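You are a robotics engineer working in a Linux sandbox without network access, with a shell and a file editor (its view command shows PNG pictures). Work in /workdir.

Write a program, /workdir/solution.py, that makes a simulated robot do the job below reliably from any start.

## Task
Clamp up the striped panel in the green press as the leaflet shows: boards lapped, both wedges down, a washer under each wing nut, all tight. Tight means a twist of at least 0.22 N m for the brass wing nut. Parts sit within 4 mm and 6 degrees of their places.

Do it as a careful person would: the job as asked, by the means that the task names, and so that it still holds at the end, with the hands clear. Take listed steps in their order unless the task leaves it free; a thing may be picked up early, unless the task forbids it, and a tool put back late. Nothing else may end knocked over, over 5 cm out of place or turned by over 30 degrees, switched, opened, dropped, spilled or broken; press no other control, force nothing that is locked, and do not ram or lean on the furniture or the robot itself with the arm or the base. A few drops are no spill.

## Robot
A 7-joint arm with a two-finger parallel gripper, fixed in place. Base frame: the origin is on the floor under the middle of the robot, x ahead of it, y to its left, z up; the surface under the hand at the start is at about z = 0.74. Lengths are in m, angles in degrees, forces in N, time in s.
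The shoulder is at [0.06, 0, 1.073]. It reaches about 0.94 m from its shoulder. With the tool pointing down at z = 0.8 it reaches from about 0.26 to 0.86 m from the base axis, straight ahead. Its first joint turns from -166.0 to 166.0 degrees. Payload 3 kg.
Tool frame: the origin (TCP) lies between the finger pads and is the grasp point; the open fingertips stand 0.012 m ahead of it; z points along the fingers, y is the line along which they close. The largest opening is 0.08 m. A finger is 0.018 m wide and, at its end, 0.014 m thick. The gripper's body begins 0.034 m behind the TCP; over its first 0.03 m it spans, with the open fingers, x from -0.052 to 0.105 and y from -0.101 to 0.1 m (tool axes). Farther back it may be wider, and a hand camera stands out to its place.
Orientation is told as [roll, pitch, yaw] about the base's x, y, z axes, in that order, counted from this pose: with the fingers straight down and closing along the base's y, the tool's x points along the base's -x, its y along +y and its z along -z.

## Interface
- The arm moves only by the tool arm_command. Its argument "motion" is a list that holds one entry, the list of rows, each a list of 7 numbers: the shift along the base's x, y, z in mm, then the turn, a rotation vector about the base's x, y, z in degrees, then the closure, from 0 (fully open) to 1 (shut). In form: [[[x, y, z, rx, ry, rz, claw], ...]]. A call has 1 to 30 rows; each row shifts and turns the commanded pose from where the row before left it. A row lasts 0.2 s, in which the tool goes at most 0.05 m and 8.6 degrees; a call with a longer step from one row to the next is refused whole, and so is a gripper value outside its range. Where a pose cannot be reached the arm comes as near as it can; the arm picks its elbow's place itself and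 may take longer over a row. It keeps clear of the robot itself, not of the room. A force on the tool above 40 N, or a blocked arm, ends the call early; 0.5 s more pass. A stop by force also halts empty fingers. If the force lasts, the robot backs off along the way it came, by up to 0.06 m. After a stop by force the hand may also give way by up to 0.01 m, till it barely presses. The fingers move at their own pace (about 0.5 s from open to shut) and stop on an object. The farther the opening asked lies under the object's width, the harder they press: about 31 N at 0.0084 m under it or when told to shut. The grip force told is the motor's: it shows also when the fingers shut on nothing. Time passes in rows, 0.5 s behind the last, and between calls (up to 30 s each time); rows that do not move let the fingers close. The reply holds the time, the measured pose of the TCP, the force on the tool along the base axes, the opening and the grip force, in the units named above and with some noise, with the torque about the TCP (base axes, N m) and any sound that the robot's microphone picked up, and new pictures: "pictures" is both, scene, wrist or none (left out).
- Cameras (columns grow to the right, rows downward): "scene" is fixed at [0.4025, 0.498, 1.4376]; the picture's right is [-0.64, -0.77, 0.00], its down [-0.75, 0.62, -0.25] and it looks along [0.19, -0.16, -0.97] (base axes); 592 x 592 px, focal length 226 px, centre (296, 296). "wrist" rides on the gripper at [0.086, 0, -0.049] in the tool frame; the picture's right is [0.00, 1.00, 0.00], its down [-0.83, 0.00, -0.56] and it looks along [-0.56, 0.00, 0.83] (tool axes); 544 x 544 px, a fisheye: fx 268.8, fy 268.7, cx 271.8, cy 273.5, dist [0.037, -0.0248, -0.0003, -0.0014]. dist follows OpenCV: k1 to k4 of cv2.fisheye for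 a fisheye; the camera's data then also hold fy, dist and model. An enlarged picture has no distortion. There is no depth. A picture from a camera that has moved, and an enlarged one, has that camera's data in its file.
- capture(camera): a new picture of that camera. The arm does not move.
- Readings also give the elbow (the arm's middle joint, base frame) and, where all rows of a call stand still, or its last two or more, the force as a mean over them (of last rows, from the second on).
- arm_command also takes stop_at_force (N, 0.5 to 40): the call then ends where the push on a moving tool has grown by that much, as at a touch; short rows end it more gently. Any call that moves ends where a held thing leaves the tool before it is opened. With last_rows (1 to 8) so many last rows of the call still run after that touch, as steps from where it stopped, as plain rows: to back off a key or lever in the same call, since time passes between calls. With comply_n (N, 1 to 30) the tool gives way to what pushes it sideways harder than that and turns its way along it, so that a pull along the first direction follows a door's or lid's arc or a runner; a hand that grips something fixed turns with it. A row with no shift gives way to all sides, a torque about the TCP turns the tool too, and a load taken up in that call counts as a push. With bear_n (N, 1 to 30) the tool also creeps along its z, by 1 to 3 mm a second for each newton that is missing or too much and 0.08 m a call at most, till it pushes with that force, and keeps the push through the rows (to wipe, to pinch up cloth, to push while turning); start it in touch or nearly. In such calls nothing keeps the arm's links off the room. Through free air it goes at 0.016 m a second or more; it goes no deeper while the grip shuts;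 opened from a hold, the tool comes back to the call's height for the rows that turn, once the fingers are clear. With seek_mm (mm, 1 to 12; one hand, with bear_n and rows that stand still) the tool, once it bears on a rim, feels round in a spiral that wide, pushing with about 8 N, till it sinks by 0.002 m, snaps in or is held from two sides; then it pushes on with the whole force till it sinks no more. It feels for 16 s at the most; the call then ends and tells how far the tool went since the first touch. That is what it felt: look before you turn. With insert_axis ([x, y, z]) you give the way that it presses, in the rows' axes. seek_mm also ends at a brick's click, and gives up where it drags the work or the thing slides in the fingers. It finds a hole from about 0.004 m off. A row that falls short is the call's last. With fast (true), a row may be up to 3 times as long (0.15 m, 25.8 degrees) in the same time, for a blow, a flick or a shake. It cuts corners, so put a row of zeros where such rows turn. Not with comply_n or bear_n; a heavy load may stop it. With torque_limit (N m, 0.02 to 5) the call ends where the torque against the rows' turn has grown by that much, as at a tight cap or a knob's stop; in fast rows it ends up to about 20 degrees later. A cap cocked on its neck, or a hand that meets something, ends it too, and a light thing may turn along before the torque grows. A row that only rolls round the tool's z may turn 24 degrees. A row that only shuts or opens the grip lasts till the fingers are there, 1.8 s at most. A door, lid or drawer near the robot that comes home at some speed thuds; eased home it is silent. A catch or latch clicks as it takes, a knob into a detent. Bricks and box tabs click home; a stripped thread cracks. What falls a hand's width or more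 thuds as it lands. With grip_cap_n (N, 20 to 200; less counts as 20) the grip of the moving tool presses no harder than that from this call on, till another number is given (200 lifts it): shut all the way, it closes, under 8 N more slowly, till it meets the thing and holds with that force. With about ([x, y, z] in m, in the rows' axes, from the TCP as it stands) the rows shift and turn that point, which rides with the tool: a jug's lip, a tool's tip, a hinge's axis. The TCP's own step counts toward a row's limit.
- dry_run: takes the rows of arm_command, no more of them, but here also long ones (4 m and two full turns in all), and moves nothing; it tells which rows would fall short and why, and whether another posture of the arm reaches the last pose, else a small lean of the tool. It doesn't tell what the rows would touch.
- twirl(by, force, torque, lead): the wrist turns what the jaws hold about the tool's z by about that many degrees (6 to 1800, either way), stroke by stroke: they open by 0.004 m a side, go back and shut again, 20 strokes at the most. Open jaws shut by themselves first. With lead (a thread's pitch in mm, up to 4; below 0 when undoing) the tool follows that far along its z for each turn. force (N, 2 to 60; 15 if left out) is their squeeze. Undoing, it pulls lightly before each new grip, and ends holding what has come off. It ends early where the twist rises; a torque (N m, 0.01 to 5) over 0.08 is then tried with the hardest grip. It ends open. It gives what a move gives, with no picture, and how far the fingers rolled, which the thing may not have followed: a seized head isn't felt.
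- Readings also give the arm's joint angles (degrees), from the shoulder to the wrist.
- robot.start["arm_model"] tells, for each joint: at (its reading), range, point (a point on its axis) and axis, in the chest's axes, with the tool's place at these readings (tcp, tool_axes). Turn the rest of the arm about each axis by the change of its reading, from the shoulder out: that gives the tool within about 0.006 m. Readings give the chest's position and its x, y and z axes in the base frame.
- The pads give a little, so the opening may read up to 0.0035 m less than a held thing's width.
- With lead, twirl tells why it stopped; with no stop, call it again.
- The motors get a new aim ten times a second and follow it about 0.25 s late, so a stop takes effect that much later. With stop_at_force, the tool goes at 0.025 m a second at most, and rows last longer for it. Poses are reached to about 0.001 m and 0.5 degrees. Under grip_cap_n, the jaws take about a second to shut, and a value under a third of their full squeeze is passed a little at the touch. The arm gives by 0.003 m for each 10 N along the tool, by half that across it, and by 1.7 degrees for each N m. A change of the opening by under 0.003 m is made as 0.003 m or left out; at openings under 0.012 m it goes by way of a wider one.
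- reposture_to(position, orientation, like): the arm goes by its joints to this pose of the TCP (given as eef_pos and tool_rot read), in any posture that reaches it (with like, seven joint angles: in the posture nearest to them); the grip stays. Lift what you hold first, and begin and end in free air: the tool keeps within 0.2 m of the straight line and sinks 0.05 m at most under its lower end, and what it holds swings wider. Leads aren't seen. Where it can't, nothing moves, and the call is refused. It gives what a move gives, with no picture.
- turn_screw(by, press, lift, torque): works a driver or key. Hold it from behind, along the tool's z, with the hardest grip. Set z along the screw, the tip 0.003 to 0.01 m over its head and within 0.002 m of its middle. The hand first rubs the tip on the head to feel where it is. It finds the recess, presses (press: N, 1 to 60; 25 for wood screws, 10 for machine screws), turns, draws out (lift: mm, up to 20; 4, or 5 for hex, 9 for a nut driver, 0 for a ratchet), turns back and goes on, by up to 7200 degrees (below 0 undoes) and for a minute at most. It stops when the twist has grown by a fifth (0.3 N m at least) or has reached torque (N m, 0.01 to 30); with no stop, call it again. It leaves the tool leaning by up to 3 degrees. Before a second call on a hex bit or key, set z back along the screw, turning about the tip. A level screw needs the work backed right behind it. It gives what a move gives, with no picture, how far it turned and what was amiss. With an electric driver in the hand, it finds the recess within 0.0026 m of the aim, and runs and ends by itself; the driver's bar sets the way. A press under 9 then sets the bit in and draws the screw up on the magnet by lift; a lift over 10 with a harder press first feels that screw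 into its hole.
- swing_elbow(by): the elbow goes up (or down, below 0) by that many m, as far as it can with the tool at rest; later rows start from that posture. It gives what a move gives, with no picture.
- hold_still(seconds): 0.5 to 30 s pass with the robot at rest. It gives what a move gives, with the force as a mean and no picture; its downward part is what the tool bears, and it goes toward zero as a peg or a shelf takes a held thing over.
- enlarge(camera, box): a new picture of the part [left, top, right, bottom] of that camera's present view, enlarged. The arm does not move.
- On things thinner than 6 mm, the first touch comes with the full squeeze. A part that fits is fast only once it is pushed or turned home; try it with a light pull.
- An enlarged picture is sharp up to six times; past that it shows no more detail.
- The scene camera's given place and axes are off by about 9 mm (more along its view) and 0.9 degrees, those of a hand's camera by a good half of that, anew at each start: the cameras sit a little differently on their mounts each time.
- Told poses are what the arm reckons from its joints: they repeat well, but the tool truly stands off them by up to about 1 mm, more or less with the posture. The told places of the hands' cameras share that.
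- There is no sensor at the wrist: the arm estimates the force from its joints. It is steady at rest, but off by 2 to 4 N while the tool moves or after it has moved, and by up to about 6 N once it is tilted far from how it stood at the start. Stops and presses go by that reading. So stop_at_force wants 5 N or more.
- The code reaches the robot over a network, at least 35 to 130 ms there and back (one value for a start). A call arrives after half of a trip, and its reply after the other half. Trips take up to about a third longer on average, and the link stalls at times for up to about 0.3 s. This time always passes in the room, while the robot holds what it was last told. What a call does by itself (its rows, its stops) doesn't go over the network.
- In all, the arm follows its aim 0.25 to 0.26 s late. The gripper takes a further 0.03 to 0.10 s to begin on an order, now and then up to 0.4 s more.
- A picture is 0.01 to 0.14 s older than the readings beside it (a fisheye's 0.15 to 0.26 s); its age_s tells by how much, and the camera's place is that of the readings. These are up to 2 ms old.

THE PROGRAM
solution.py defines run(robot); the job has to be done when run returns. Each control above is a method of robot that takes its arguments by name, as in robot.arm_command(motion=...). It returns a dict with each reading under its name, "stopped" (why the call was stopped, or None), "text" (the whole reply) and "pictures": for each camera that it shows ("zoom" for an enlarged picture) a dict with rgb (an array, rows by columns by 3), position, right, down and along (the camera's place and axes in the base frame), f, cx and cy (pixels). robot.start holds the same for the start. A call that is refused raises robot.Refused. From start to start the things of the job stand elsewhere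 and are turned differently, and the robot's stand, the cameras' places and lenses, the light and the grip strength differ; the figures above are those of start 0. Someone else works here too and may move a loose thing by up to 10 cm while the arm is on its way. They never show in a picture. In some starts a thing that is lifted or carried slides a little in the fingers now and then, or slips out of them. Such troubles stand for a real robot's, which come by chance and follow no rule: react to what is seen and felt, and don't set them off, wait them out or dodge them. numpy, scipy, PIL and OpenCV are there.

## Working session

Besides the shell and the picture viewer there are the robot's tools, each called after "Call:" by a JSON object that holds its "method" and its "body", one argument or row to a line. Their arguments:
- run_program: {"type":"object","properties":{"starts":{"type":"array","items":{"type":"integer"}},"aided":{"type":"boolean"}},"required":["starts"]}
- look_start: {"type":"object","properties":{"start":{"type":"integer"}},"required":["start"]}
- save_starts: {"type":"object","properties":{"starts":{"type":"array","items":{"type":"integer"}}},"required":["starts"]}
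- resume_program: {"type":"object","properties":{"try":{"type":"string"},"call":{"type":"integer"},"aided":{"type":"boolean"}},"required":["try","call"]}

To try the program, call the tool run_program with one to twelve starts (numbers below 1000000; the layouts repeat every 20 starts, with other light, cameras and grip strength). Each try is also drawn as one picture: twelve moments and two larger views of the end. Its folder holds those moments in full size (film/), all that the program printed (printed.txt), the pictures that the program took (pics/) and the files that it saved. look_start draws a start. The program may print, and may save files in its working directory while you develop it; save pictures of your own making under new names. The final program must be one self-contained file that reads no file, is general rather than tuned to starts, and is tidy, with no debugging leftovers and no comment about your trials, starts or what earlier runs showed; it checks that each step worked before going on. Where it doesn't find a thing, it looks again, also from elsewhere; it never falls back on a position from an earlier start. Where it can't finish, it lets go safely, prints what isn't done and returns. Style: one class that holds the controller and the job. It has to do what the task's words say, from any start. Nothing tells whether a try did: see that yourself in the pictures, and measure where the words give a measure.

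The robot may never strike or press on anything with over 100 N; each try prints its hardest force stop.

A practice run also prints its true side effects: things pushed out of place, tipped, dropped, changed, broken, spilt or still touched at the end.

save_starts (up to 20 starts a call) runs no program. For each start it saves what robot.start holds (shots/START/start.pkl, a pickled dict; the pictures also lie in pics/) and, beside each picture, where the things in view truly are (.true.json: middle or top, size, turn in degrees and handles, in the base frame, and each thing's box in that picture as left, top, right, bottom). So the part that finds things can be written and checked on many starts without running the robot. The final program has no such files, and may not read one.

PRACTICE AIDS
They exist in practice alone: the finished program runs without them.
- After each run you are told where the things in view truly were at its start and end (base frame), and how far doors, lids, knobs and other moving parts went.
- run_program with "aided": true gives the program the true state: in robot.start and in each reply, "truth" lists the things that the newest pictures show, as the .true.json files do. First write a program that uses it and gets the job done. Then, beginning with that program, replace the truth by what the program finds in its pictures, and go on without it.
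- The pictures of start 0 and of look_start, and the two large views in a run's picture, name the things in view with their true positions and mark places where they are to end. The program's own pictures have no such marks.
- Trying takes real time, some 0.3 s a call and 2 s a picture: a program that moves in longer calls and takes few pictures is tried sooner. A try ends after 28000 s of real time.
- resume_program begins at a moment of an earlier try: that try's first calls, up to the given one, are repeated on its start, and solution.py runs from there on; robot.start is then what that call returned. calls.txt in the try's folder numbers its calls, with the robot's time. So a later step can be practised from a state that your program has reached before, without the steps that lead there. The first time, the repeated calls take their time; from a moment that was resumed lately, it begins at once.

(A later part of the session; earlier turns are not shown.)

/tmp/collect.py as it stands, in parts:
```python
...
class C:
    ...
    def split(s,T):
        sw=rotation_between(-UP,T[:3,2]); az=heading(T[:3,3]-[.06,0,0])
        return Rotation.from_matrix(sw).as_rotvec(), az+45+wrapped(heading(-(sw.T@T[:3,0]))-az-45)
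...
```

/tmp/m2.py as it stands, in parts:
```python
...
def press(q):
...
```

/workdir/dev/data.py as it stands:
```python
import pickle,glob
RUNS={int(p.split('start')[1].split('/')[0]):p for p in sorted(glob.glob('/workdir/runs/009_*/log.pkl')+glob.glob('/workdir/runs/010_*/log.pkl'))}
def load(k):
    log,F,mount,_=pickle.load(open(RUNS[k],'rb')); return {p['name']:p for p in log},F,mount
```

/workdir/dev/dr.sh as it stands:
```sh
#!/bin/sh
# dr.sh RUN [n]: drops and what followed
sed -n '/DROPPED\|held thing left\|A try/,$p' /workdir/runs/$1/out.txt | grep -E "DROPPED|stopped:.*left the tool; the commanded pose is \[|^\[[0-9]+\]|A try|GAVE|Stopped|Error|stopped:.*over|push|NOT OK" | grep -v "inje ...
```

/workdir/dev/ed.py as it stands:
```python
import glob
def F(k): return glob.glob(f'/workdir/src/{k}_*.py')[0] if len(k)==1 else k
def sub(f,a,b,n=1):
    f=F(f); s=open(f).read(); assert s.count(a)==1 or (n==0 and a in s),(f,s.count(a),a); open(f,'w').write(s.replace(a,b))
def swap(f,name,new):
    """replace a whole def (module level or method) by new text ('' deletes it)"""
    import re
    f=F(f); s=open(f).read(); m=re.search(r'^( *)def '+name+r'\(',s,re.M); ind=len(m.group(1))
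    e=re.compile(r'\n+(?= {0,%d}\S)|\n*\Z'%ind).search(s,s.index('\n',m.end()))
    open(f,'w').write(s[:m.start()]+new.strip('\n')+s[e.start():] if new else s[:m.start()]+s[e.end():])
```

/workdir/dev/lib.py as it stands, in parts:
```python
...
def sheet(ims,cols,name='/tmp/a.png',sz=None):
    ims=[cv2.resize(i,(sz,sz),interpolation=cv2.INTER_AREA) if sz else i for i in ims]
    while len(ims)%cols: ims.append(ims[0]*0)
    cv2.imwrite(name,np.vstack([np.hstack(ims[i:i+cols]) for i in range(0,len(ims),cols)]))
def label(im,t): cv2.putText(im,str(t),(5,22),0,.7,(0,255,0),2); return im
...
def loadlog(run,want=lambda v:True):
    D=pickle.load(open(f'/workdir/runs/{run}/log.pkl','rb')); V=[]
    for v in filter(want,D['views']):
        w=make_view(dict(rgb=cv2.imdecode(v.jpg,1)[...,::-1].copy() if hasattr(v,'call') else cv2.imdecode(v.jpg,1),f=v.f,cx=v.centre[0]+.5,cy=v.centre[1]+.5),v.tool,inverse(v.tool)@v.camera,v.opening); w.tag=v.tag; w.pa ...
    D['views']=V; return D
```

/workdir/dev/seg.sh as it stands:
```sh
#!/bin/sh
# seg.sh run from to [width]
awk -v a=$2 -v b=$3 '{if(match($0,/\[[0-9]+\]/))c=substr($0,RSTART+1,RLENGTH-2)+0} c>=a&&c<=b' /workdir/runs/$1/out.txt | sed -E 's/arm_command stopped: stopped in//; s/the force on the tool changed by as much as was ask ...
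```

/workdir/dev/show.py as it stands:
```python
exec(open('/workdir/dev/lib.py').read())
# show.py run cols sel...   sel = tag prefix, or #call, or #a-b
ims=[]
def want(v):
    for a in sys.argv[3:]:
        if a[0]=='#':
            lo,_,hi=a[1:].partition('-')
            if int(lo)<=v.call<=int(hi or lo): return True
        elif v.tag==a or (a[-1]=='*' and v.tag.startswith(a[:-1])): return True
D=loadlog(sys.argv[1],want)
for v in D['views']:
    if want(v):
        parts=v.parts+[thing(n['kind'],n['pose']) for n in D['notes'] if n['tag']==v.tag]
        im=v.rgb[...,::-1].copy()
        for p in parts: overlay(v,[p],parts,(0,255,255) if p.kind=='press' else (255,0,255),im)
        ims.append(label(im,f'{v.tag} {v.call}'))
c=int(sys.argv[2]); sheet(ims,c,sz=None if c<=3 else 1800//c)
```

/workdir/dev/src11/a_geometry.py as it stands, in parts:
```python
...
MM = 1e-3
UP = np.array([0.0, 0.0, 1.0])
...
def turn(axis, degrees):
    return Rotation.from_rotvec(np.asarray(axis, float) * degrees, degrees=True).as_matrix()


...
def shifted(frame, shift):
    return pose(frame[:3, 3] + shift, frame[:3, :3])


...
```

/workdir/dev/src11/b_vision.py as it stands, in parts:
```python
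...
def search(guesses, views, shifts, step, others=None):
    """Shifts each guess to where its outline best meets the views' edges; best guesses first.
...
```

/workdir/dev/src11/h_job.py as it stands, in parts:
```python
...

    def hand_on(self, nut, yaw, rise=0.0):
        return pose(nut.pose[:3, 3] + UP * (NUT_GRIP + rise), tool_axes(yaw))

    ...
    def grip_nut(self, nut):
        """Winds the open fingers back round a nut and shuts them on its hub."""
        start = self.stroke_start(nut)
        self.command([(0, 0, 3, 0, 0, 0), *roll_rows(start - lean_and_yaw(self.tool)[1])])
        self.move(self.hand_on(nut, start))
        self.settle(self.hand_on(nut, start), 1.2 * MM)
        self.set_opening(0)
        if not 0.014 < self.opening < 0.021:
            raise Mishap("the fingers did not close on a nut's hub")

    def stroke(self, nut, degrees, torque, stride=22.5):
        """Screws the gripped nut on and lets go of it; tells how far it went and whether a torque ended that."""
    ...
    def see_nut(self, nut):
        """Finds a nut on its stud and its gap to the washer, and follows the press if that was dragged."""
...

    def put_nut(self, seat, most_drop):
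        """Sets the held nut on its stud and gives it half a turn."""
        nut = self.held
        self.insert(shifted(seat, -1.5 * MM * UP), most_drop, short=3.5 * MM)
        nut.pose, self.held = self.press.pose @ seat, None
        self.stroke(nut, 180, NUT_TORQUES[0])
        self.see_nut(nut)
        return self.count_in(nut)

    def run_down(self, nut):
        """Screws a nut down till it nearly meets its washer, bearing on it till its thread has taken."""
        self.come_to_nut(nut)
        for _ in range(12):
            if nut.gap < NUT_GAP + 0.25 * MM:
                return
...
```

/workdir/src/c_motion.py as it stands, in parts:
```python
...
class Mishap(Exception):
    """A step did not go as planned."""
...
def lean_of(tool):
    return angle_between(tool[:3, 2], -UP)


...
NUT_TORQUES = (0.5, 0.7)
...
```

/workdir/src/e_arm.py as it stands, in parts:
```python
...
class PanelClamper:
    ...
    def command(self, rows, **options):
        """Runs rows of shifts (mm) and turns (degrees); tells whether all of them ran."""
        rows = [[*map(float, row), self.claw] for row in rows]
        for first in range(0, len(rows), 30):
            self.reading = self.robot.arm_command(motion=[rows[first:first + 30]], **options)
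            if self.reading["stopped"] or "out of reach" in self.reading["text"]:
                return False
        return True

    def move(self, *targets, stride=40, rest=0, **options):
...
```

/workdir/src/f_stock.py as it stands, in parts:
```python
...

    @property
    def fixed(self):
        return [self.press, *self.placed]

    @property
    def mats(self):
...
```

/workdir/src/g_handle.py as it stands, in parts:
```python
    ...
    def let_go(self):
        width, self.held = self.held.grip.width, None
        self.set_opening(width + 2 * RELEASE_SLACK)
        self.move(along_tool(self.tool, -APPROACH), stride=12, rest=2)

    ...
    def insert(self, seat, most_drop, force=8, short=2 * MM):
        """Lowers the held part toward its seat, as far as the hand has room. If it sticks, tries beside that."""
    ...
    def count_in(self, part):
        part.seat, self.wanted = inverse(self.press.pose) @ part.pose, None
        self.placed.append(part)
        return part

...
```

```bash
cd /workdir && sh dev/seg.sh 041_start11 1198 1230 200; grep -h SLID runs/03[4-9]_*/out.txt runs/041_*/out.txt | cut -c1-140; sh dev/seg.sh 041_start10 1000 1035 220; sh dev/dr.sh 041_start10 400 | grep -v REJ | tail -45 | head -22; python3 dev/show.py 041_start10 4 '#996-1004'
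```

```text
[1198] nut45 nut [273.88 74.68 -6.2 ] [0.4 0.2 15.6] sup 0.79 
 plan nut [479.83 -133.43 -2.64] [-179.7 -0.1 59.2] none
 plan nut [273.88 74.68 -6.2 ] [0.4 0.2 15.6] grip [0. 0. 10.5] [180. 0. 157.5] slack 5.0 drop 0.0 risk 0.0 cost 0.0 to [-132. 56. 63.1] [0. 0. -75.]
 [1201] again [0.06 -0.15 0.07] rot 0.3 sup 0.83
 press moved [0.63 0.65] sup 0.62
 press moved [-0.31 -0.42] sup 0.60
 [1213] in hand [-3.44 -0.11 11.51] [1.55 7.64 22.52] sup [0.18 0.15 0.31 0.66 0.36 0.29] open 4.0 SLID
 press moved [0.19 0.29] sup 0.69
 [1218] in hand [-6.13 -0.27 13.84] [3.25 16.41 22.51] sup [0.61 0.65 0.51 0.71 0.78 0.62] open 4.0 SLID
 press moved [0.02 -0.38] sup 0.68
 [1223] in hand [-6. -0.22 13.74] [3.13 16.46 22.5 ] sup [0.77 0.73 0.49 0.54 0.43 0.68] open 4.0 
 [1225] insert [-134.41 65.25 85.58] [-179.7 16.9 105.2] [-2.5 -1.6 3.7] Tz -0.10 open 4.0
Stopped because row 1 steps farther than a row can; nothing moved. Not done: the wing nuts.
== call 1230 t=1843 cpu=180 real=3981 end
  [178] in hand [-0.12 -0.22  2.16] [-0.03  0.98  0.1 ] sup [0.61 0.62 0.65 0.65 0.49 0.58] open 21.4 SLID
  [221] in hand [-0.23 -0.08 -0.5 ] [ 0.01 -0.04 -0.29] sup [0.7  0.72 0.76 0.28 0.76 0.54] open 21.4 SLID
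  [265] in hand [-0.42 -0.08  0.19] [-0.   0.1  0.1] sup [0.56 0.62 0.62 0.33 0.33 0.23] open 28.9 SLID
  [328] in hand [-0.78 -0.13 -0.6 ] [-0.03  0.09  0.09] sup [0.55 0.65 0.65 0.45 0.58 0.3 ] open 28.9 SLID
  [269] in hand [-1.69  0.03  2.84] [-0.02  3.38 -0.02] sup [0.34 0.37 0.57 0.35 0.35 0.33] open 28.6 SLID
  [294] in hand [-0.78  0.17  2.13] [-0.1   4.39  0.04] sup [0.25 0.27 0.5  0.5  0.29 0.32] open 28.6 SLID
  [223] in hand [ 0.04 -0.03  1.43] [-0.13 -0.29 -0.22] sup [0.37 0.4  0.4  0.39 0.18 0.16] open 28.6 SLID
  [314] in hand [1.75 0.06 1.63] [-0.1  -0.08  0.06] sup [0.26 0.39 0.29 0.43 0.24 0.28] open 28.7 SLID
  [339] in hand [-0.51  0.01  0.96] [0.01 0.47 0.02] sup [0.36 0.4  0.4  0.23 0.24 0.17] open 28.7 SLID
  [460] in hand [-0.14 -0.07  0.7 ] [-0.05 -0.   -0.  ] sup [0.77 0.79 0.78 0.8  0.77 0.36] open 21.3 SLID
  [487] in hand [-0.51 -0.11  1.49] [ 0.07  0.38 -0.16] sup [0.8  0.85 0.81 0.84 0.86 0.85] open 21.3 SLID
  [540] in hand [-0.37 -0.11  0.08] [-0.04  0.67 -0.11] sup [0.46 0.56 0.48 0.56 0.33 0.27] open 28.8 SLID
  [681] in hand [-0.29 -0.19  0.1 ] [-0.03  0.07  0.11] sup [0.81 0.87 0.82 0.49 0.86 0.85] open 21.6 SLID
  [697] in hand [ 0.5   0.27 -1.12] [-0.04 -0.98  0.18] sup [0.71 0.74 0.75 0.73 0.65 0.53] open 21.6 SLID
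  [375] in hand [-0.   -0.01  0.5 ] [-0.01  0.26  0.19] sup [0.56 0.64 0.32 0.64 0.33 0.18] open 28.6 SLID
  [582] in hand [-0.3   0.06  0.5 ] [-0.01 -2.49  0.02] sup [0.45 0.67 0.67 0.51 0.53 0.65] open 21.8 SLID
  [632] in hand [-0.14  0.04 -0.8 ] [-0.01  0.12  0.32] sup [0.86 0.86 0.88 0.68 0.66 0.45] open 21.3 SLID
  [648] in hand [ 0.19 -0.02 -0.85] [-0.06 -2.4   0.18] sup [0.47 0.54 0.86 0.86 0.83 0.82] open 21.3 SLID
  [1041] in hand [-0.26 -0.06 -0.41] [0.04 0.82 0.03] sup [0.71 0.74 0.74 0.74 0.74 0.74] open 17.1 SLID
  [460] in hand [-0.45 -0.17  1.04] [-0.03  0.19  0.  ] sup [0.57 0.61 0.72 0.72 0.56 0.24] open 21.5 SLID
  [165] in hand [-0.22 -0.11  2.21] [-0.03  0.69  0.15] sup [0.74 0.76 0.77 0.78 0.75 0.74] open 21.3 SLID
  [308] in hand [0.33 0.22 0.93] [-0.12  0.12  0.35] sup [0.59 0.53 0.73 0.57 0.72 0.52] open 34.7 SLID
  [359] in hand [ 0.46 -0.15  0.33] [0.05 0.08 0.11] sup [0.49 0.52 0.47 0.27 0.47 0.27] open 28.7 SLID
  [469] in hand [-0.98 -0.01  1.52] [ 0.01  0.21 -0.34] sup [0.75 0.97 0.97 0.81 0.65 0.8 ] open 24.4 SLID
  [529] in hand [-0.09 -0.08  1.27] [-0.03  0.54  0.23] sup [0.7  0.75 0.72 0.75 0.66 0.71] open 21.3 SLID
  [968] in hand [-1.21 -0.07  1.47] [ 0.14 -0.21 -0.1 ] sup [0.77 0.81 0.81 0.82 0.81 0.81] open 38.8 SLID
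  [216] in hand [-0.1  -0.    0.61] [ 0.02 -5.08 -0.03] sup [0.42 0.52 0.81 0.79 0.82 0.82] open 21.3 SLID
  [356] in hand [-0.57 -0.03 -0.49] [0.   0.13 0.03] sup [0.49 0.49 0.49 0.53 0.28 0.15] open 28.7 SLID
  [189] in hand [ 0.03 -0.03  1.35] [-0.    0.28  0.41] sup [0.75 0.78 0.59 0.48 0.77 0.74] open 21.6 SLID
  [503] in hand [-0.52 -0.06  0.59] [0.   0.35 0.17] sup [0.8  0.83 0.83 0.81 0.83 0.61] open 21.6 SLID
  [1144] in hand [ 0.39 -0.06  0.01] [0.03 0.72 0.03] sup [0.73 0.76 0.76 0.76 0.77 0.76] open 17.2 SLID
  [232] in hand [-0.52 -0.06  0.54] [-0.12  0.44 -0.22] sup [0.36 0.42 0.41 0.41 0.31 0.29] open 28.6 SLID
  [282] in hand [-0.88 -0.18  1.2 ] [-0.08  0.06 -0.14] sup [0.4  0.51 0.5  0.48 0.19 0.26] open 28.6 SLID
  [308] in hand [-0.13  0.07  0.44] [-0.16  0.36  0.37] sup [0.58 0.61 0.61 0.6  0.37 0.36] open 35.1 SLID
  [332] in hand [-0.14 -0.12  0.56] [-0.03  0.89 -0.2 ] sup [0.53 0.43 0.43 0.56 0.28 0.24] open 28.6 SLID
  [487] in hand [-1.17  0.19  1.96] [-0.19  1.92  0.22] sup [0.65 0.79 0.76 0.75 0.73 0.77] open 25.2 SLID
  [558] in hand [-0.52 -0.16  1.38] [ 0.    0.66 -0.31] sup [0.75 0.8  0.79 0.81 0.52 0.49] open 21.2 SLID
  [580] in hand [ 3.59 -0.11 -0.96] [-0.02  0.16  0.04] sup [0.61 0.72 0.76 0.58 0.6  0.34] open 21.2 SLID
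  [196] in hand [-0.33 -0.    0.5 ] [-0.01  2.5   0.05] sup [0.67 0.86 0.79 0.87 0.59 0.28] open 21.6 SLID
  [248] in hand [-0.19 -0.07  0.02] [-0.01  0.37  0.04] sup [0.56 0.59 0.59 0.25 0.21 0.33] open 28.8 SLID
  [291] in hand [-0.96  0.29  1.21] [-0.01  0.09 -0.08] sup [0.5  0.68 0.68 0.31 0.68 0.29] open 34.8 SLID
  [537] in hand [-0.54  0.06  1.05] [0.04 0.25 0.31] sup [0.51 0.58 0.58 0.48 0.26 0.32] open 21.6 SLID
  [363] in hand [ 0.18 -0.01  0.72] [-0.43  0.01 -0.08] sup [0.73 0.77 0.78 0.78 0.34 0.29] open 25.2 SLID
  [493] in hand [ 0.01 -0.15  1.97] [-0.02 -1.92 -0.07] sup [0.52 0.52 0.8  0.8  0.77 0.75] open 21.1 SLID
  [542] in hand [ 0.24  0.01 -0.18] [-0.    0.64  0.09] sup [0.84 0.86 0.88 0.78 0.17 0.45] open 21.5 SLID
  [203] in hand [ 0.05  0.09 -0.04] [ 0.01 -0.53 -0.11] sup [0.82 0.84 0.85 0.86 0.82 0.44] open 21.5 SLID
  [225] in hand [-0.6  -0.04 -0.61] [-0.05  0.86 -0.27] sup [0.51 0.56 0.56 0.55 0.47 0.41] open 34.7 SLID
  [508] in hand [-0.74 -0.09 -0.37] [ 0.05  3.14 -0.17] sup [0.46 0.7  0.69 0.61 0.71 0.5 ] open 21.5 SLID
  [524] in hand [-1.84  0.08 -0.49] [-0.02  8.97  0.09] sup [0.13 0.45 0.79 0.78 0.75 0.34] open 21.5 SLID
  [270] in hand [ 0.34 -0.03  0.54] [0.01 0.09 0.06] sup [0.48 0.52 0.52 0.18 0.28 0.3 ] open 28.6 SLID
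  [322] in hand [-0.28 -0.04  0.33] [ 0.05 -0.03  0.07] sup [0.55 0.57 0.57 0.29 0.31 0.29] open 28.6 SLID
  [481] in hand [-0.18  0.01  0.49] [-0.01  0.08  0.17] sup [0.72 0.75 0.75 0.75 0.74 0.71] open 21.3 SLID
  [506] in hand [-0.24 -0.08  0.16] [-0.08  0.53 -0.04] sup [0.55 0.61 0.61 0.61 0.61 0.25] open 21.8 SLID
  [541] in hand [1.02 0.06 1.13] [-0.01 -3.28  0.29] sup [0.51 0.75 0.76 0.77 0.74 0.69] open 21.3 SLID
  [232] in hand [-1.02 -0.03  0.03] [-0.04  4.43 -0.11] sup [0.4  0.55 0.44 0.62 0.46 0.2 ] open 28.6 SLID
  [263] in hand [-0.85 -0.08 -0.32] [-0.04  0.57  0.17] sup [0.55 0.59 0.46 0.59 0.38 0.27] open 28.7 SLID
  [472] in hand [-0.34 -0.13  1.25] [-0.05  0.51  0.18] sup [0.73 0.8  0.8  0.79 0.73 0.79] open 21.4 SLID
  [298] in hand [-2.85  0.48  0.59] [-0.03  2.46 -0.2 ] sup [0.43 0.4  0.39 0.55 0.41 0.46] open 34.9 SLID
  [432] in hand [-2.75  0.21  1.68] [ 0.05  2.28 -0.  ] sup [0.82 0.89 0.89 0.89 0.88 0.89] open 25.2 SLID
  [468] in hand [-0.25 -0.    0.78] [-0.06  0.24  0.17] sup [0.66 0.7  0.7  0.7  0.32 0.68] open 21.5 SLID
  [163] in hand [ 0.59 -0.02  0.72] [ 0.03 -1.03 -0.3 ] sup [0.82 0.8  0.8  0.8  0.78 0.85] open 21.5 SLID
  [216] in hand [ 0.61 -0.06  0.47] [ 0.01 -0.78  0.01] sup [0.76 0.79 0.8  0.74 0.79 0.62] open 21.2 SLID
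  [291] in hand [-0.64 -0.1   0.71] [-0.05  0.32  0.29] sup [0.44 0.51 0.51 0.52 0.37 0.37] open 28.7 SLID
  [341] in hand [-0.15 -0.05  0.19] [-0.09 -0.09 -0.05] sup [0.41 0.46 0.46 0.17 0.38 0.43] open 28.7 SLID
  [396] in hand [-0.69 -0.    1.06] [-0.02  1.46  0.  ] sup [0.74 0.92 0.91 0.9  0.92 0.89] open 25.2 SLID
  [445] in hand [-2.5  -0.78  4.67] [-0.01 -2.23  0.22] sup [0.59 0.74 0.46 0.67 0.47 0.73] open 24.9 SLID
  [498] in hand [ 0.12 -0.17  1.18] [-0.03  0.5  -0.04] sup [0.72 0.77 0.77 0.77 0.77 0.75] open 21.2 SLID
  [881] in hand [-1.55  0.07  1.47] [ 0.04  0.51 -0.02] sup [0.5  0.7  0.69 0.69 0.7  0.7 ] open 38.9 SLID
  [171] in hand [-0.34  0.04  0.29] [ 0.   -0.52  0.02] sup [0.76 0.76 0.38 0.79 0.76 0.84] open 21.5 SLID
  [523] in hand [-0.95 -0.1   1.1 ] [-0.01  0.31  0.13] sup [0.74 0.77 0.77 0.74 0.75 0.25] open 21.5 SLID
  [545] in hand [-0.04 -0.03  0.33] [-0.    0.59  0.06] sup [0.87 0.91 0.91 0.79 0.39 0.21] open 21.5 SLID
  [829] in hand [ 1.51 -0.1  -0.18] [-0.07  0.73  0.4 ] sup [0.65 0.74 0.74 0.67 0.73 0.68] open 18.1 SLID
  [266] in hand [ 0.52 -0.12  0.42] [-0.04 -0.02  0.17] sup [0.4  0.48 0.48 0.28 0.28 0.26] open 28.8 SLID
  [288] in hand [1.03 0.23 1.46] [ 0.03  0.14 -0.15] sup [0.6  0.7  0.7  0.42 0.7  0.7 ] open 34.7 SLID
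  [160] in hand [0.14 0.06 0.44] [-0.02 -0.75  0.18] sup [0.79 0.79 0.79 0.79 0.82 0.76] open 21.5 SLID
  [419] in hand [-0.27 -0.03  1.49] [-0.04 -0.28  0.03] sup [0.75 0.77 0.78 0.76 0.35 0.78] open 21.5 SLID
  [468] in hand [0.37 0.   0.94] [-0.01  0.18  0.01] sup [0.78 0.82 0.82 0.81 0.83 0.38] open 21.5 SLID
  [232] in hand [ 0.34 -0.03  1.81] [-0.06  1.9   0.08] sup [0.35 0.6  0.52 0.47 0.32 0.6 ] open 28.7 SLID
  [420] in hand [-0.17  0.04  1.1 ] [ 0.21 -0.27  0.18] sup [0.91 0.95 0.95 0.95 0.95 0.95] open 21.2 SLID
  [496] in hand [ 0.15 -0.09  2.36] [-0.03  0.75  0.14] sup [0.76 0.78 0.8  0.78 0.8  0.78] open 21.5 SLID
  [518] in hand [ 5.08 -0.16 -0.88] [ 0.01 -1.07 -0.04] sup [0.69 0.66 0.66 0.61 0.79 0.3 ] open 21.5 SLID
  [543] in hand [-0.04 -0.01  0.43] [-0.02 -0.44  0.21] sup [0.69 0.69 0.77 0.3  0.76 0.77] open 21.5 SLID
  [177] in hand [-0.68  0.15  0.37] [-0.02 -0.26  0.28] sup [0.77 0.79 0.65 0.81 0.47 0.78] open 21.4 SLID
  [264] in hand [ 0.26  0.09 -0.88] [ 0.03 -0.4   0.05] sup [0.8  0.83 0.73 0.55 0.8  0.79] open 21.2 SLID
  [779] in hand [-0.81 -0.12  1.84] [-0.04  0.81  0.02] sup [0.56 0.61 0.81 0.79 0.77 0.8 ] open 21.4 SLID
  [853] in hand [-0.47 -0.15  1.07] [-0.09 -1.75  0.1 ] sup [0.73 0.77 0.65 0.77 0.77 0.79] open 21.4 SLID
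  [905] in hand [ 0.28 -0.16  0.59] [-0.07  0.98  0.05] sup [0.59 0.59 0.59 0.58 0.64 0.63] open 21.4 SLID
  [973] in hand [-0.18 -0.17  0.32] [-0.08  4.65  0.18] sup [0.55 0.64 0.6  0.61 0.65 0.65] open 21.4 SLID
  [986] in hand [ 0.08 -0.02 -0.86] [-0.03  3.35  0.08] sup [0.6  0.75 0.75 0.74 0.74 0.71] open 21.4 SLID
  [1012] in hand [ 0.29 -0.14  1.16] [-0.04  1.   -0.07] sup [0.66 0.61 0.78 0.78 0.79 0.78] open 21.4 SLID
  [1084] in hand [ 0.15 -0.12  0.56] [-0.08  2.56  0.09] sup [0.55 0.57 0.79 0.8  0.81 0.46] open 21.4 SLID
  [1099] in hand [ 0.19  0.   -0.83] [-0.08  1.73  0.03] sup [0.77 0.81 0.77 0.81 0.82 0.53] open 21.4 SLID
  [1125] in hand [-0.65 -0.03  1.11] [-0.03  0.57  0.28] sup [0.75 0.8  0.77 0.8  0.48 0.75] open 21.4 SLID
  [1205] in hand [-0.81 -0.18  1.2 ] [-0.07  2.57  0.28] sup [0.59 0.63 0.77 0.8  0.8  0.65] open 21.4 SLID
  [1220] in hand [-0.91 -0.05 -0.48] [-0.08  2.8   0.15] sup [0.74 0.78 0.75 0.79 0.7  0.79] open 21.4 SLID
  [1246] in hand [-0.22 -0.08  1.92] [-0.04  0.78  0.15] sup [0.71 0.79 0.79 0.8  0.77 0.79] open 21.4 SLID
  [1394] in hand [-0.39 -0.12  1.68] [-0.04  0.66  0.02] sup [0.72 0.8  0.8  0.8  0.79 0.79] open 21.4 SLID
  [1485] in hand [0.19 0.11 0.22] [-0.05 -4.26  0.18] sup [0.32 0.78 0.74 0.8  0.81 0.64] open 21.4 SLID
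  [496] in hand [ 1.58 -0.14  2.62] [ 0.09  0.33 -0.11] sup [0.55 0.56 0.9  0.9  0.9  0.9 ] open 22.0 SLID
  [576] in hand [0.94 0.1  0.67] [-0.04  0.18 -0.38] sup [0.81 0.84 0.84 0.82 0.81 0.78] open 24.4 SLID
  [894] in hand [-0.64 -0.03 -0.7 ] [-0.    3.78 -0.  ] sup [0.72 0.77 0.73 0.76 0.76 0.76] open 22.5 SLID
  [293] in hand [ 0.46 -0.09 -0.28] [-0.   -0.36 -0.02] sup [0.87 0.9  0.89 0.57 0.85 0.88] open 21.5 SLID
  [411] in hand [ 0.39 -0.08  0.78] [ 0.01  0.06 -0.26] sup [0.53 0.58 0.59 0.25 0.2  0.49] open 28.8 SLID
  [550] in hand [ 2.46 -0.22  0.9 ] [  0.02 -12.18  -0.04] sup [0.15 0.16 0.49 0.49 0.49 0.24] open 28.8 SLID
  [603] in hand [-5.09 -0.03  1.73] [0.07 0.79 0.07] sup [0.29 0.38 0.5  0.48 0.19 0.43] open 28.8 SLID
  [813] in hand [-10.7   -0.13 -10.42] [-0.02  5.36  0.01] sup [0.1  0.14 0.38 0.38 0.33 0.23] open 24.1 SLID
  [222] in hand [-0.75 -0.09  3.86] [-0.04  4.01 -0.06] sup [0.23 0.25 0.32 0.34 0.53 0.26] open 28.3 SLID
  [619] in hand [0.11 0.09 0.49] [-0.07 -0.    0.08] sup [0.84 0.86 0.86 0.81 0.84 0.58] open 21.2 SLID
  [635] in hand [-0.54 -0.    0.86] [-0.04  3.5  -0.02] sup [0.78 0.86 0.87 0.86 0.86 0.86] open 21.2 SLID
  [1213] in hand [-3.44 -0.11 11.51] [ 1.55  7.64 22.52] sup [0.18 0.15 0.31 0.66 0.36 0.29] open 4.0 SLID
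  [1218] in hand [-6.13 -0.27 13.84] [ 3.25 16.41 22.51] sup [0.61 0.65 0.51 0.71 0.78 0.62] open 4.0 SLID
  [453] in hand [-0.2  -0.06  0.65] [-0.09  0.2   0.07] sup [0.35 0.42 0.42 0.23 0.25 0.31] open 28.6 SLID
  [181] in hand [ 0.07 -0.15  1.2 ] [-0.02  0.34  0.1 ] sup [0.77 0.81 0.82 0.81 0.79 0.79] open 21.0 SLID
  [400] in hand [-0.41 -0.07  0.25] [-0.05  0.7   0.04] sup [0.41 0.49 0.3  0.43 0.3  0.19] open 28.8 SLID
  [784] in hand [-0.13 -0.    0.62] [0.02 2.43 0.04] sup [0.45 0.67 0.67 0.66 0.57 0.53] open 21.4 SLID
  [448] in hand [-0.84  0.05  3.04] [-0.04  4.22  0.08] sup [0.24 0.32 0.35 0.55 0.34 0.23] open 28.7 SLID
  [178] in hand [-0.04  0.02  0.33] [ 0.   -0.68 -0.05] sup [0.79 0.8  0.82 0.82 0.9  0.9 ] open 21.5 SLID
  [316] in hand [-0.34 -0.27 -1.81] [ 0.01  0.65 -0.53] sup [0.5  0.64 0.64 0.41 0.44 0.64] open 35.1 SLID
  [540] in hand [-1.54 -0.1   2.36] [ 0.1   1.11 -0.1 ] sup [0.63 0.97 0.97 0.92 0.76 0.88] open 22.0 SLID
  [621] in hand [-0.71 -0.09  1.05] [-0.    0.43 -0.04] sup [0.84 0.87 0.87 0.76 0.63 0.23] open 21.8 SLID
  [209] in hand [-1.19  0.2   0.19] [-0.03 -0.19 -0.26] sup [0.78 0.83 0.8  0.71 0.65 0.69] open 35.1 SLID
  [317] in hand [-0.   -0.07  0.42] [-0.02  0.31 -0.07] sup [0.45 0.45 0.54 0.32 0.32 0.33] open 28.7 SLID
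  [389] in hand [ 0.37 -0.13  0.67] [-0.03  0.21 -0.02] sup [0.42 0.53 0.53 0.28 0.19 0.28] open 28.7 SLID
  [531] in hand [-0.67 -0.09  0.22] [ 0.1   0.82 -0.08] sup [0.75 0.91 0.91 0.91 0.91 0.92] open 22.0 SLID
  [636] in hand [-0.61  0.05  0.82] [0.01 0.01 0.06] sup [0.83 0.86 0.85 0.87 0.83 0.88] open 21.5 SLID
[1000] wedge71 wedge [93.46 -43.51 34.81] [-87.5 -49.5 176.8] sup 0.69 
 plan wedge [93.46 -43.51 34.81] [-87.5 -49.5 176.8] none
 plan wedge [93.46 -43.51 34.81] [-87.5 -49.5 176.8] grip [3.11 -10.51 24.9 ] [-165. -65. 90.] slack 5.0 drop 0.0 risk 2.9 cost 19.7 to [321.26 -95.65 14.93] [0. 0.1 167.5]
 [1003] again [-0.15 -0.11 -0.22] rot 0.2 sup 0.79
 [1005] row 6: touch [0.3556, 0.3021, 0.8144] [-1.0, 0.0, -2.5] [0.39, 0.1, 0.05] 0.0349
A try with the wedge failed: the fingers did not get round the wedge.
 press moved [-0.71 -0.52] sup 0.67
[1016] wedge72 wedge [94.09 -42.99 34.81] [-87.4 -49.6 176.7] sup 0.69 
 plan wedge [94.09 -42.99 34.81] [-87.4 -49.6 176.7] none
 plan wedge [94.09 -42.99 34.81] [-87.4 -49.6 176.7] grip [3.88 -13.13 26.12] [-165. -65. 90.] slack 5.0 drop 0.0 risk 9.1 cost 26.9 to [321.89 -95.54 14.93] [0. 0.1 167.4]
 push wedge [94.09 -42.99 34.81] [-87.4 -49.6 176.7] none
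 [1019] again [-0.05 -0.4 -0.32] rot 0.2 sup 0.80
 [1021] row 6: touch [0.3551, 0.3021, 0.8151] [0.9, -0.9, -2.6] [0.34, 0.24, 0.26] 0.0351
A try with the wedge failed: the fingers did not get round the wedge.
 press moved [0.26 0.2 ] sup 0.72
[1032] wedge73 wedge [93.89 -42.97 34.39] [-87.7 -49.2 176.9] sup 0.68 
 plan wedge [93.89 -42.97 34.39] [-87.7 -49.2 176.9] none
 plan wedge [93.89 -42.97 34.39] [-87.7 -49.2 176.9] grip [3.88 -13.13 26.12] [-165. -65. 90.] slack 5.0 drop 0.0 risk 16.1 cost 33.9 to [321.63 -95.73 14.93] [0. 0.1 167.4]
 push wedge [93.89 -42.97 34.39] [-87.7 -49.2 176.9] none
 [1035] again [-0.21 -0.51 -0.03] rot 0.4 sup 0.81
[391] strays lapped board 42 
[397] board32 lapped board [-94 16 37] [0 0 1 ] s65 
 push lapped board [-446 56 -8] [ 0 -28 0] to [-466 56 -13 ] [-0 -0 0] from [-409 56 2] [179 0 90] 
[463] board33 lapped board [-464 57 -12] [ 0 0 -0] s74 
 [471] DROPPED lapped board row 13 [-35 -3 112] [179 -0 -89]
[489] strays lapped board 41 
[495] board35 lapped board [-88 12 37] [0 0 0] s58 
 [565] DROPPED lapped board row 3 [37 -5 79 ] [179 -12 -89]
[583] strays lapped board 40 
[589] board37 lapped board W [42 -2 28] [3 5 4] s43 
 [628] DROPPED last board row 7 [-172 -40 112] [179 0 -38]
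[652] board38 last board [-236 -44 -4] [ 0 0 63] s79 
[674] board39 last board [-327 -27 -4] [ 0 0 -1] s83 
 [709] DROPPED wedge row 29 [ 95 19 136] [179 0 -90 ]
[727] strays wedge 18 
[970] strays wedge 19 
[994] strays wedge 20 
[1000] wedge71 wedge [ 93 -43 34] [-87 -49 176] s69 
FAIL the fingers did not get round the wedge.
[1016] wedge72 wedge [ 94 -42 34] [-87 -49 176] s69 
 push wedge [ 94 -42 34] [-87 -49 176] none 
FAIL the fingers did not get round the wedge.
```

View /tmp/a.png

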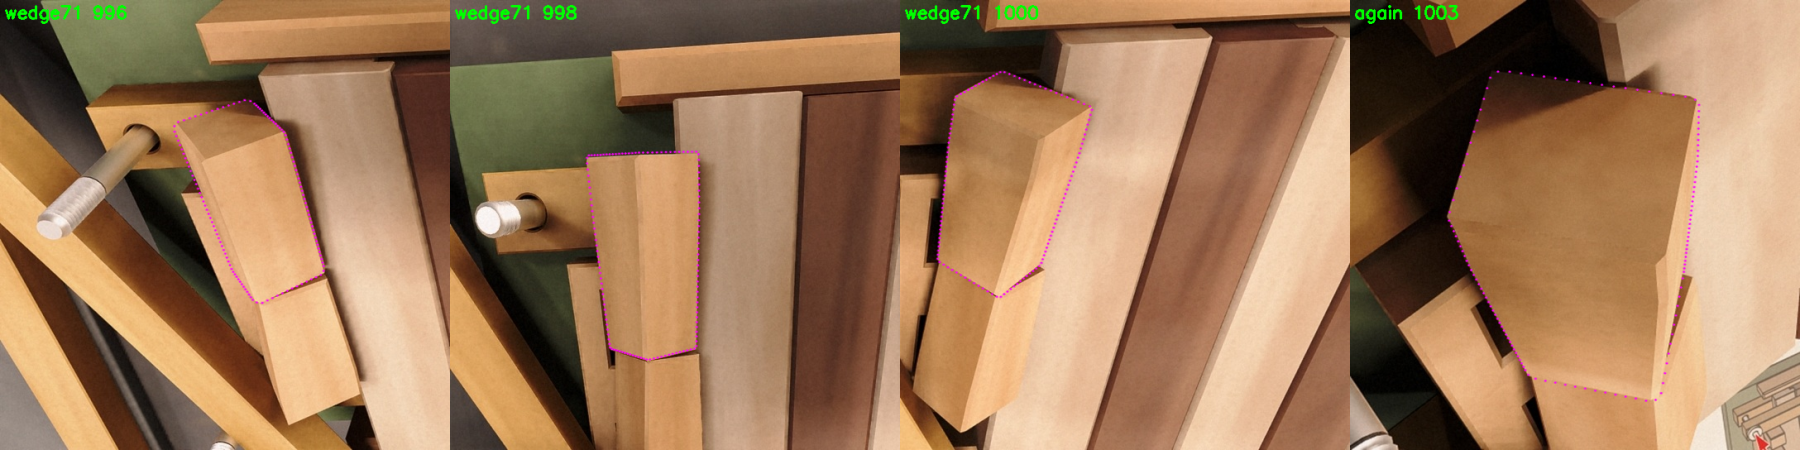

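```bash
cd /workdir && python3 - <<'E'
import glob,re,numpy as np
R=[]
for f in glob.glob('runs/03[4-9]_*/out.txt')+glob.glob('runs/041_*/out.txt'):
    for l in open(f):
        m=re.search(r'insert +\[(.*?)\] \[(.*?)\].*open (\S+)',l)
        if m and 15<float(m[3])<19.5:
            p=np.array(m[1].split(),float); a=np.array(m[2].split(),float)
            R.append((np.hypot(180-abs(a[0]),a[1]),np.hypot(abs(p[0])-132,abs(p[1])-56),p[2]))
R=np.array(R); print(len(R)); print(np.sort(R,0)[-8:].round(2).T, np.median(R,0))
E
for k in 1 7 9; do echo == $k; sh dev/dr.sh 041_start$k 400 | grep -v REJ | tail -16 | cut -c1-130; done
```

```text
97
[[ 0.73  0.76  0.81  0.81  0.91  0.92  1.08  1.32]
 [ 1.05  1.07  1.25  1.26  1.36  1.4   1.46  1.63]
 [74.07 74.15 74.26 74.88 74.99 75.11 75.81 75.87]] [ 0.36055513  0.52554733 73.38      ]
== 1
[883] washer39 washer [167 51 -17] [-0 0 84] s85 
[903] washer40 washer [277 65 -10] [ 0 -0 165 ] s91 
 [911] DROPPED washer row 11 [102 60 105] [-179 -0 4]
[929] strays washer 3 
[965] washer45 washer [246 59 -10] [ 0 0 85] s91 
 push washer [167 52 -17] [-0 0 84] none 
FAIL there is no way to take the washer.
[1013] strays washer 3 
[1019] washer46 washer [167 52 -17] [ 0 0 85] s86 
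 push washer [167 52 -17] [ 0 0 85] none 
FAIL there is no way to take the washer.
[1042] washer47 washer [167 52 -17] [ 0 0 84] s86 
 push washer [167 52 -17] [ 0 0 84] none 
FAIL there is no way to take the washer.
GAVE UP washer
Stopped because every try with the washer failed Not done: the washers, the wing nuts.
== 7
[977] nut37 nut [ 168 -100 -9] [ 89 -20 -138] s74 
 [1012] DROPPED nut row 3 [376 5 111] [-179 0 -87]
[1036] nut38 nut [370 17 -0] [123 -0 -66 ] s75 
 [1044] DROPPED nut row 5 [349 26 105] [179 -0 1]
[1068] nut39 nut [362 21 -0 ] [123 -0 -78] s77 
[1090] nut40 nut [291 92 -5] [ 0 0 -0] s80 
 push nut [167 -99 -9] [ 89 -20 -138] none 
FAIL there is no way to take the nut.
[1143] nut41 nut [168 -99 -9] [ 89 -20 -137] s74 
 push nut [168 -99 -9] [ 89 -20 -137] none 
FAIL there is no way to take the nut.
[1168] nut42 nut [ 168 -100 -9] [ 89 -20 -137] s72 
 push nut [ 168 -100 -9] [ 89 -20 -137] none 
FAIL there is no way to take the nut.
GAVE UP nut
Stopped because every try with the nut failed Not done: the wing nuts.
== 9
[834] strays washer 3 
 [860] DROPPED washer row 3 [257 4 103] [179 0 61]
[886] washer40 washer [265 8 -10] [-0 0 76] s89 
[892] strays washer 3 
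 push washer [407 62 -5] [ 24 -6 -165] none 
FAIL there is no way to take the washer.
[958] washer44 washer [407 66 -10] [ 0 0 78] s75 
[964] strays washer 4 
 push washer [407 66 -10] [ 0 0 78] none 
FAIL there is no way to take the washer.
[1009] washer48 washer [407 66 -10] [ 0 0 79] s75 
[1015] strays washer 4 
 push washer [407 66 -10] [ 0 0 79] none 
FAIL there is no way to take the washer.
GAVE UP washer
Stopped because every try with the washer failed Not done: the washers, the wing nuts.
```

```bash
cd /workdir && python3 - <<'E'
exec(open('/workdir/dev/ed.py').read())
swap('h','put_nut','''
    def put_nut(self, seat, most_drop):
        """Sets the held nut on its stud and, unless it has slid in the fingers, gives it half a turn."""
        nut = self.held
        self.insert(shifted(seat, -1.5 * MM * UP), most_drop, short=3.5 * MM)
        nut.pose, nut.seat = self.press.pose @ seat, seat
        if lean_of(self.tool) < 1.4 and np.linalg.norm(nut.in_hand[:2, 3]) < 2 * MM and self.holds_hub:
            self.held = None
            self.stroke(nut, 180, NUT_TORQUES[0])
        else:
            self.let_go()
        self.see_nut(nut)
        return self.count_in(nut)
''')
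sub('h','''        if not 0.014 < self.opening < 0.021:
''','''        if not self.holds_hub:
''')
sub('h','''    def hand_on(self''','''    @property
    def holds_hub(self):
        return 0.014 < self.opening < 0.021

    def hand_on(self''')
sub('e','''            self.reading = self.robot.arm_command(motion=[rows[first:first + 30]], **options)
''','''            try:
                self.reading = self.robot.arm_command(motion=[rows[first:first + 30]], **options)
            except self.robot.Refused as refusal:
                raise Mishap(f"a move was refused: {refusal}") from refusal
''')
E
cat > /tmp/v.py <<'E'
exec(open('/workdir/dev/lib.py').read())
ims=[]
D=loadlog('041_start9',lambda v:v.tag=='washer44')
ims+=[label(v.rgb[...,::-1].copy(),v.call) for v in D['views'][:2]]
for r in ['039_start%d'%k for k in (120,121,122,127,129,130,131,133,136,137)]:
    D=loadlog(r,lambda v:v.tag.startswith('washer')); ims.append(label(D['views'][4].rgb[...,::-1].copy(),r[-3:]))
sheet(ims,6,sz=300)
E
python3 /tmp/v.py
```

```text
(no output)
```

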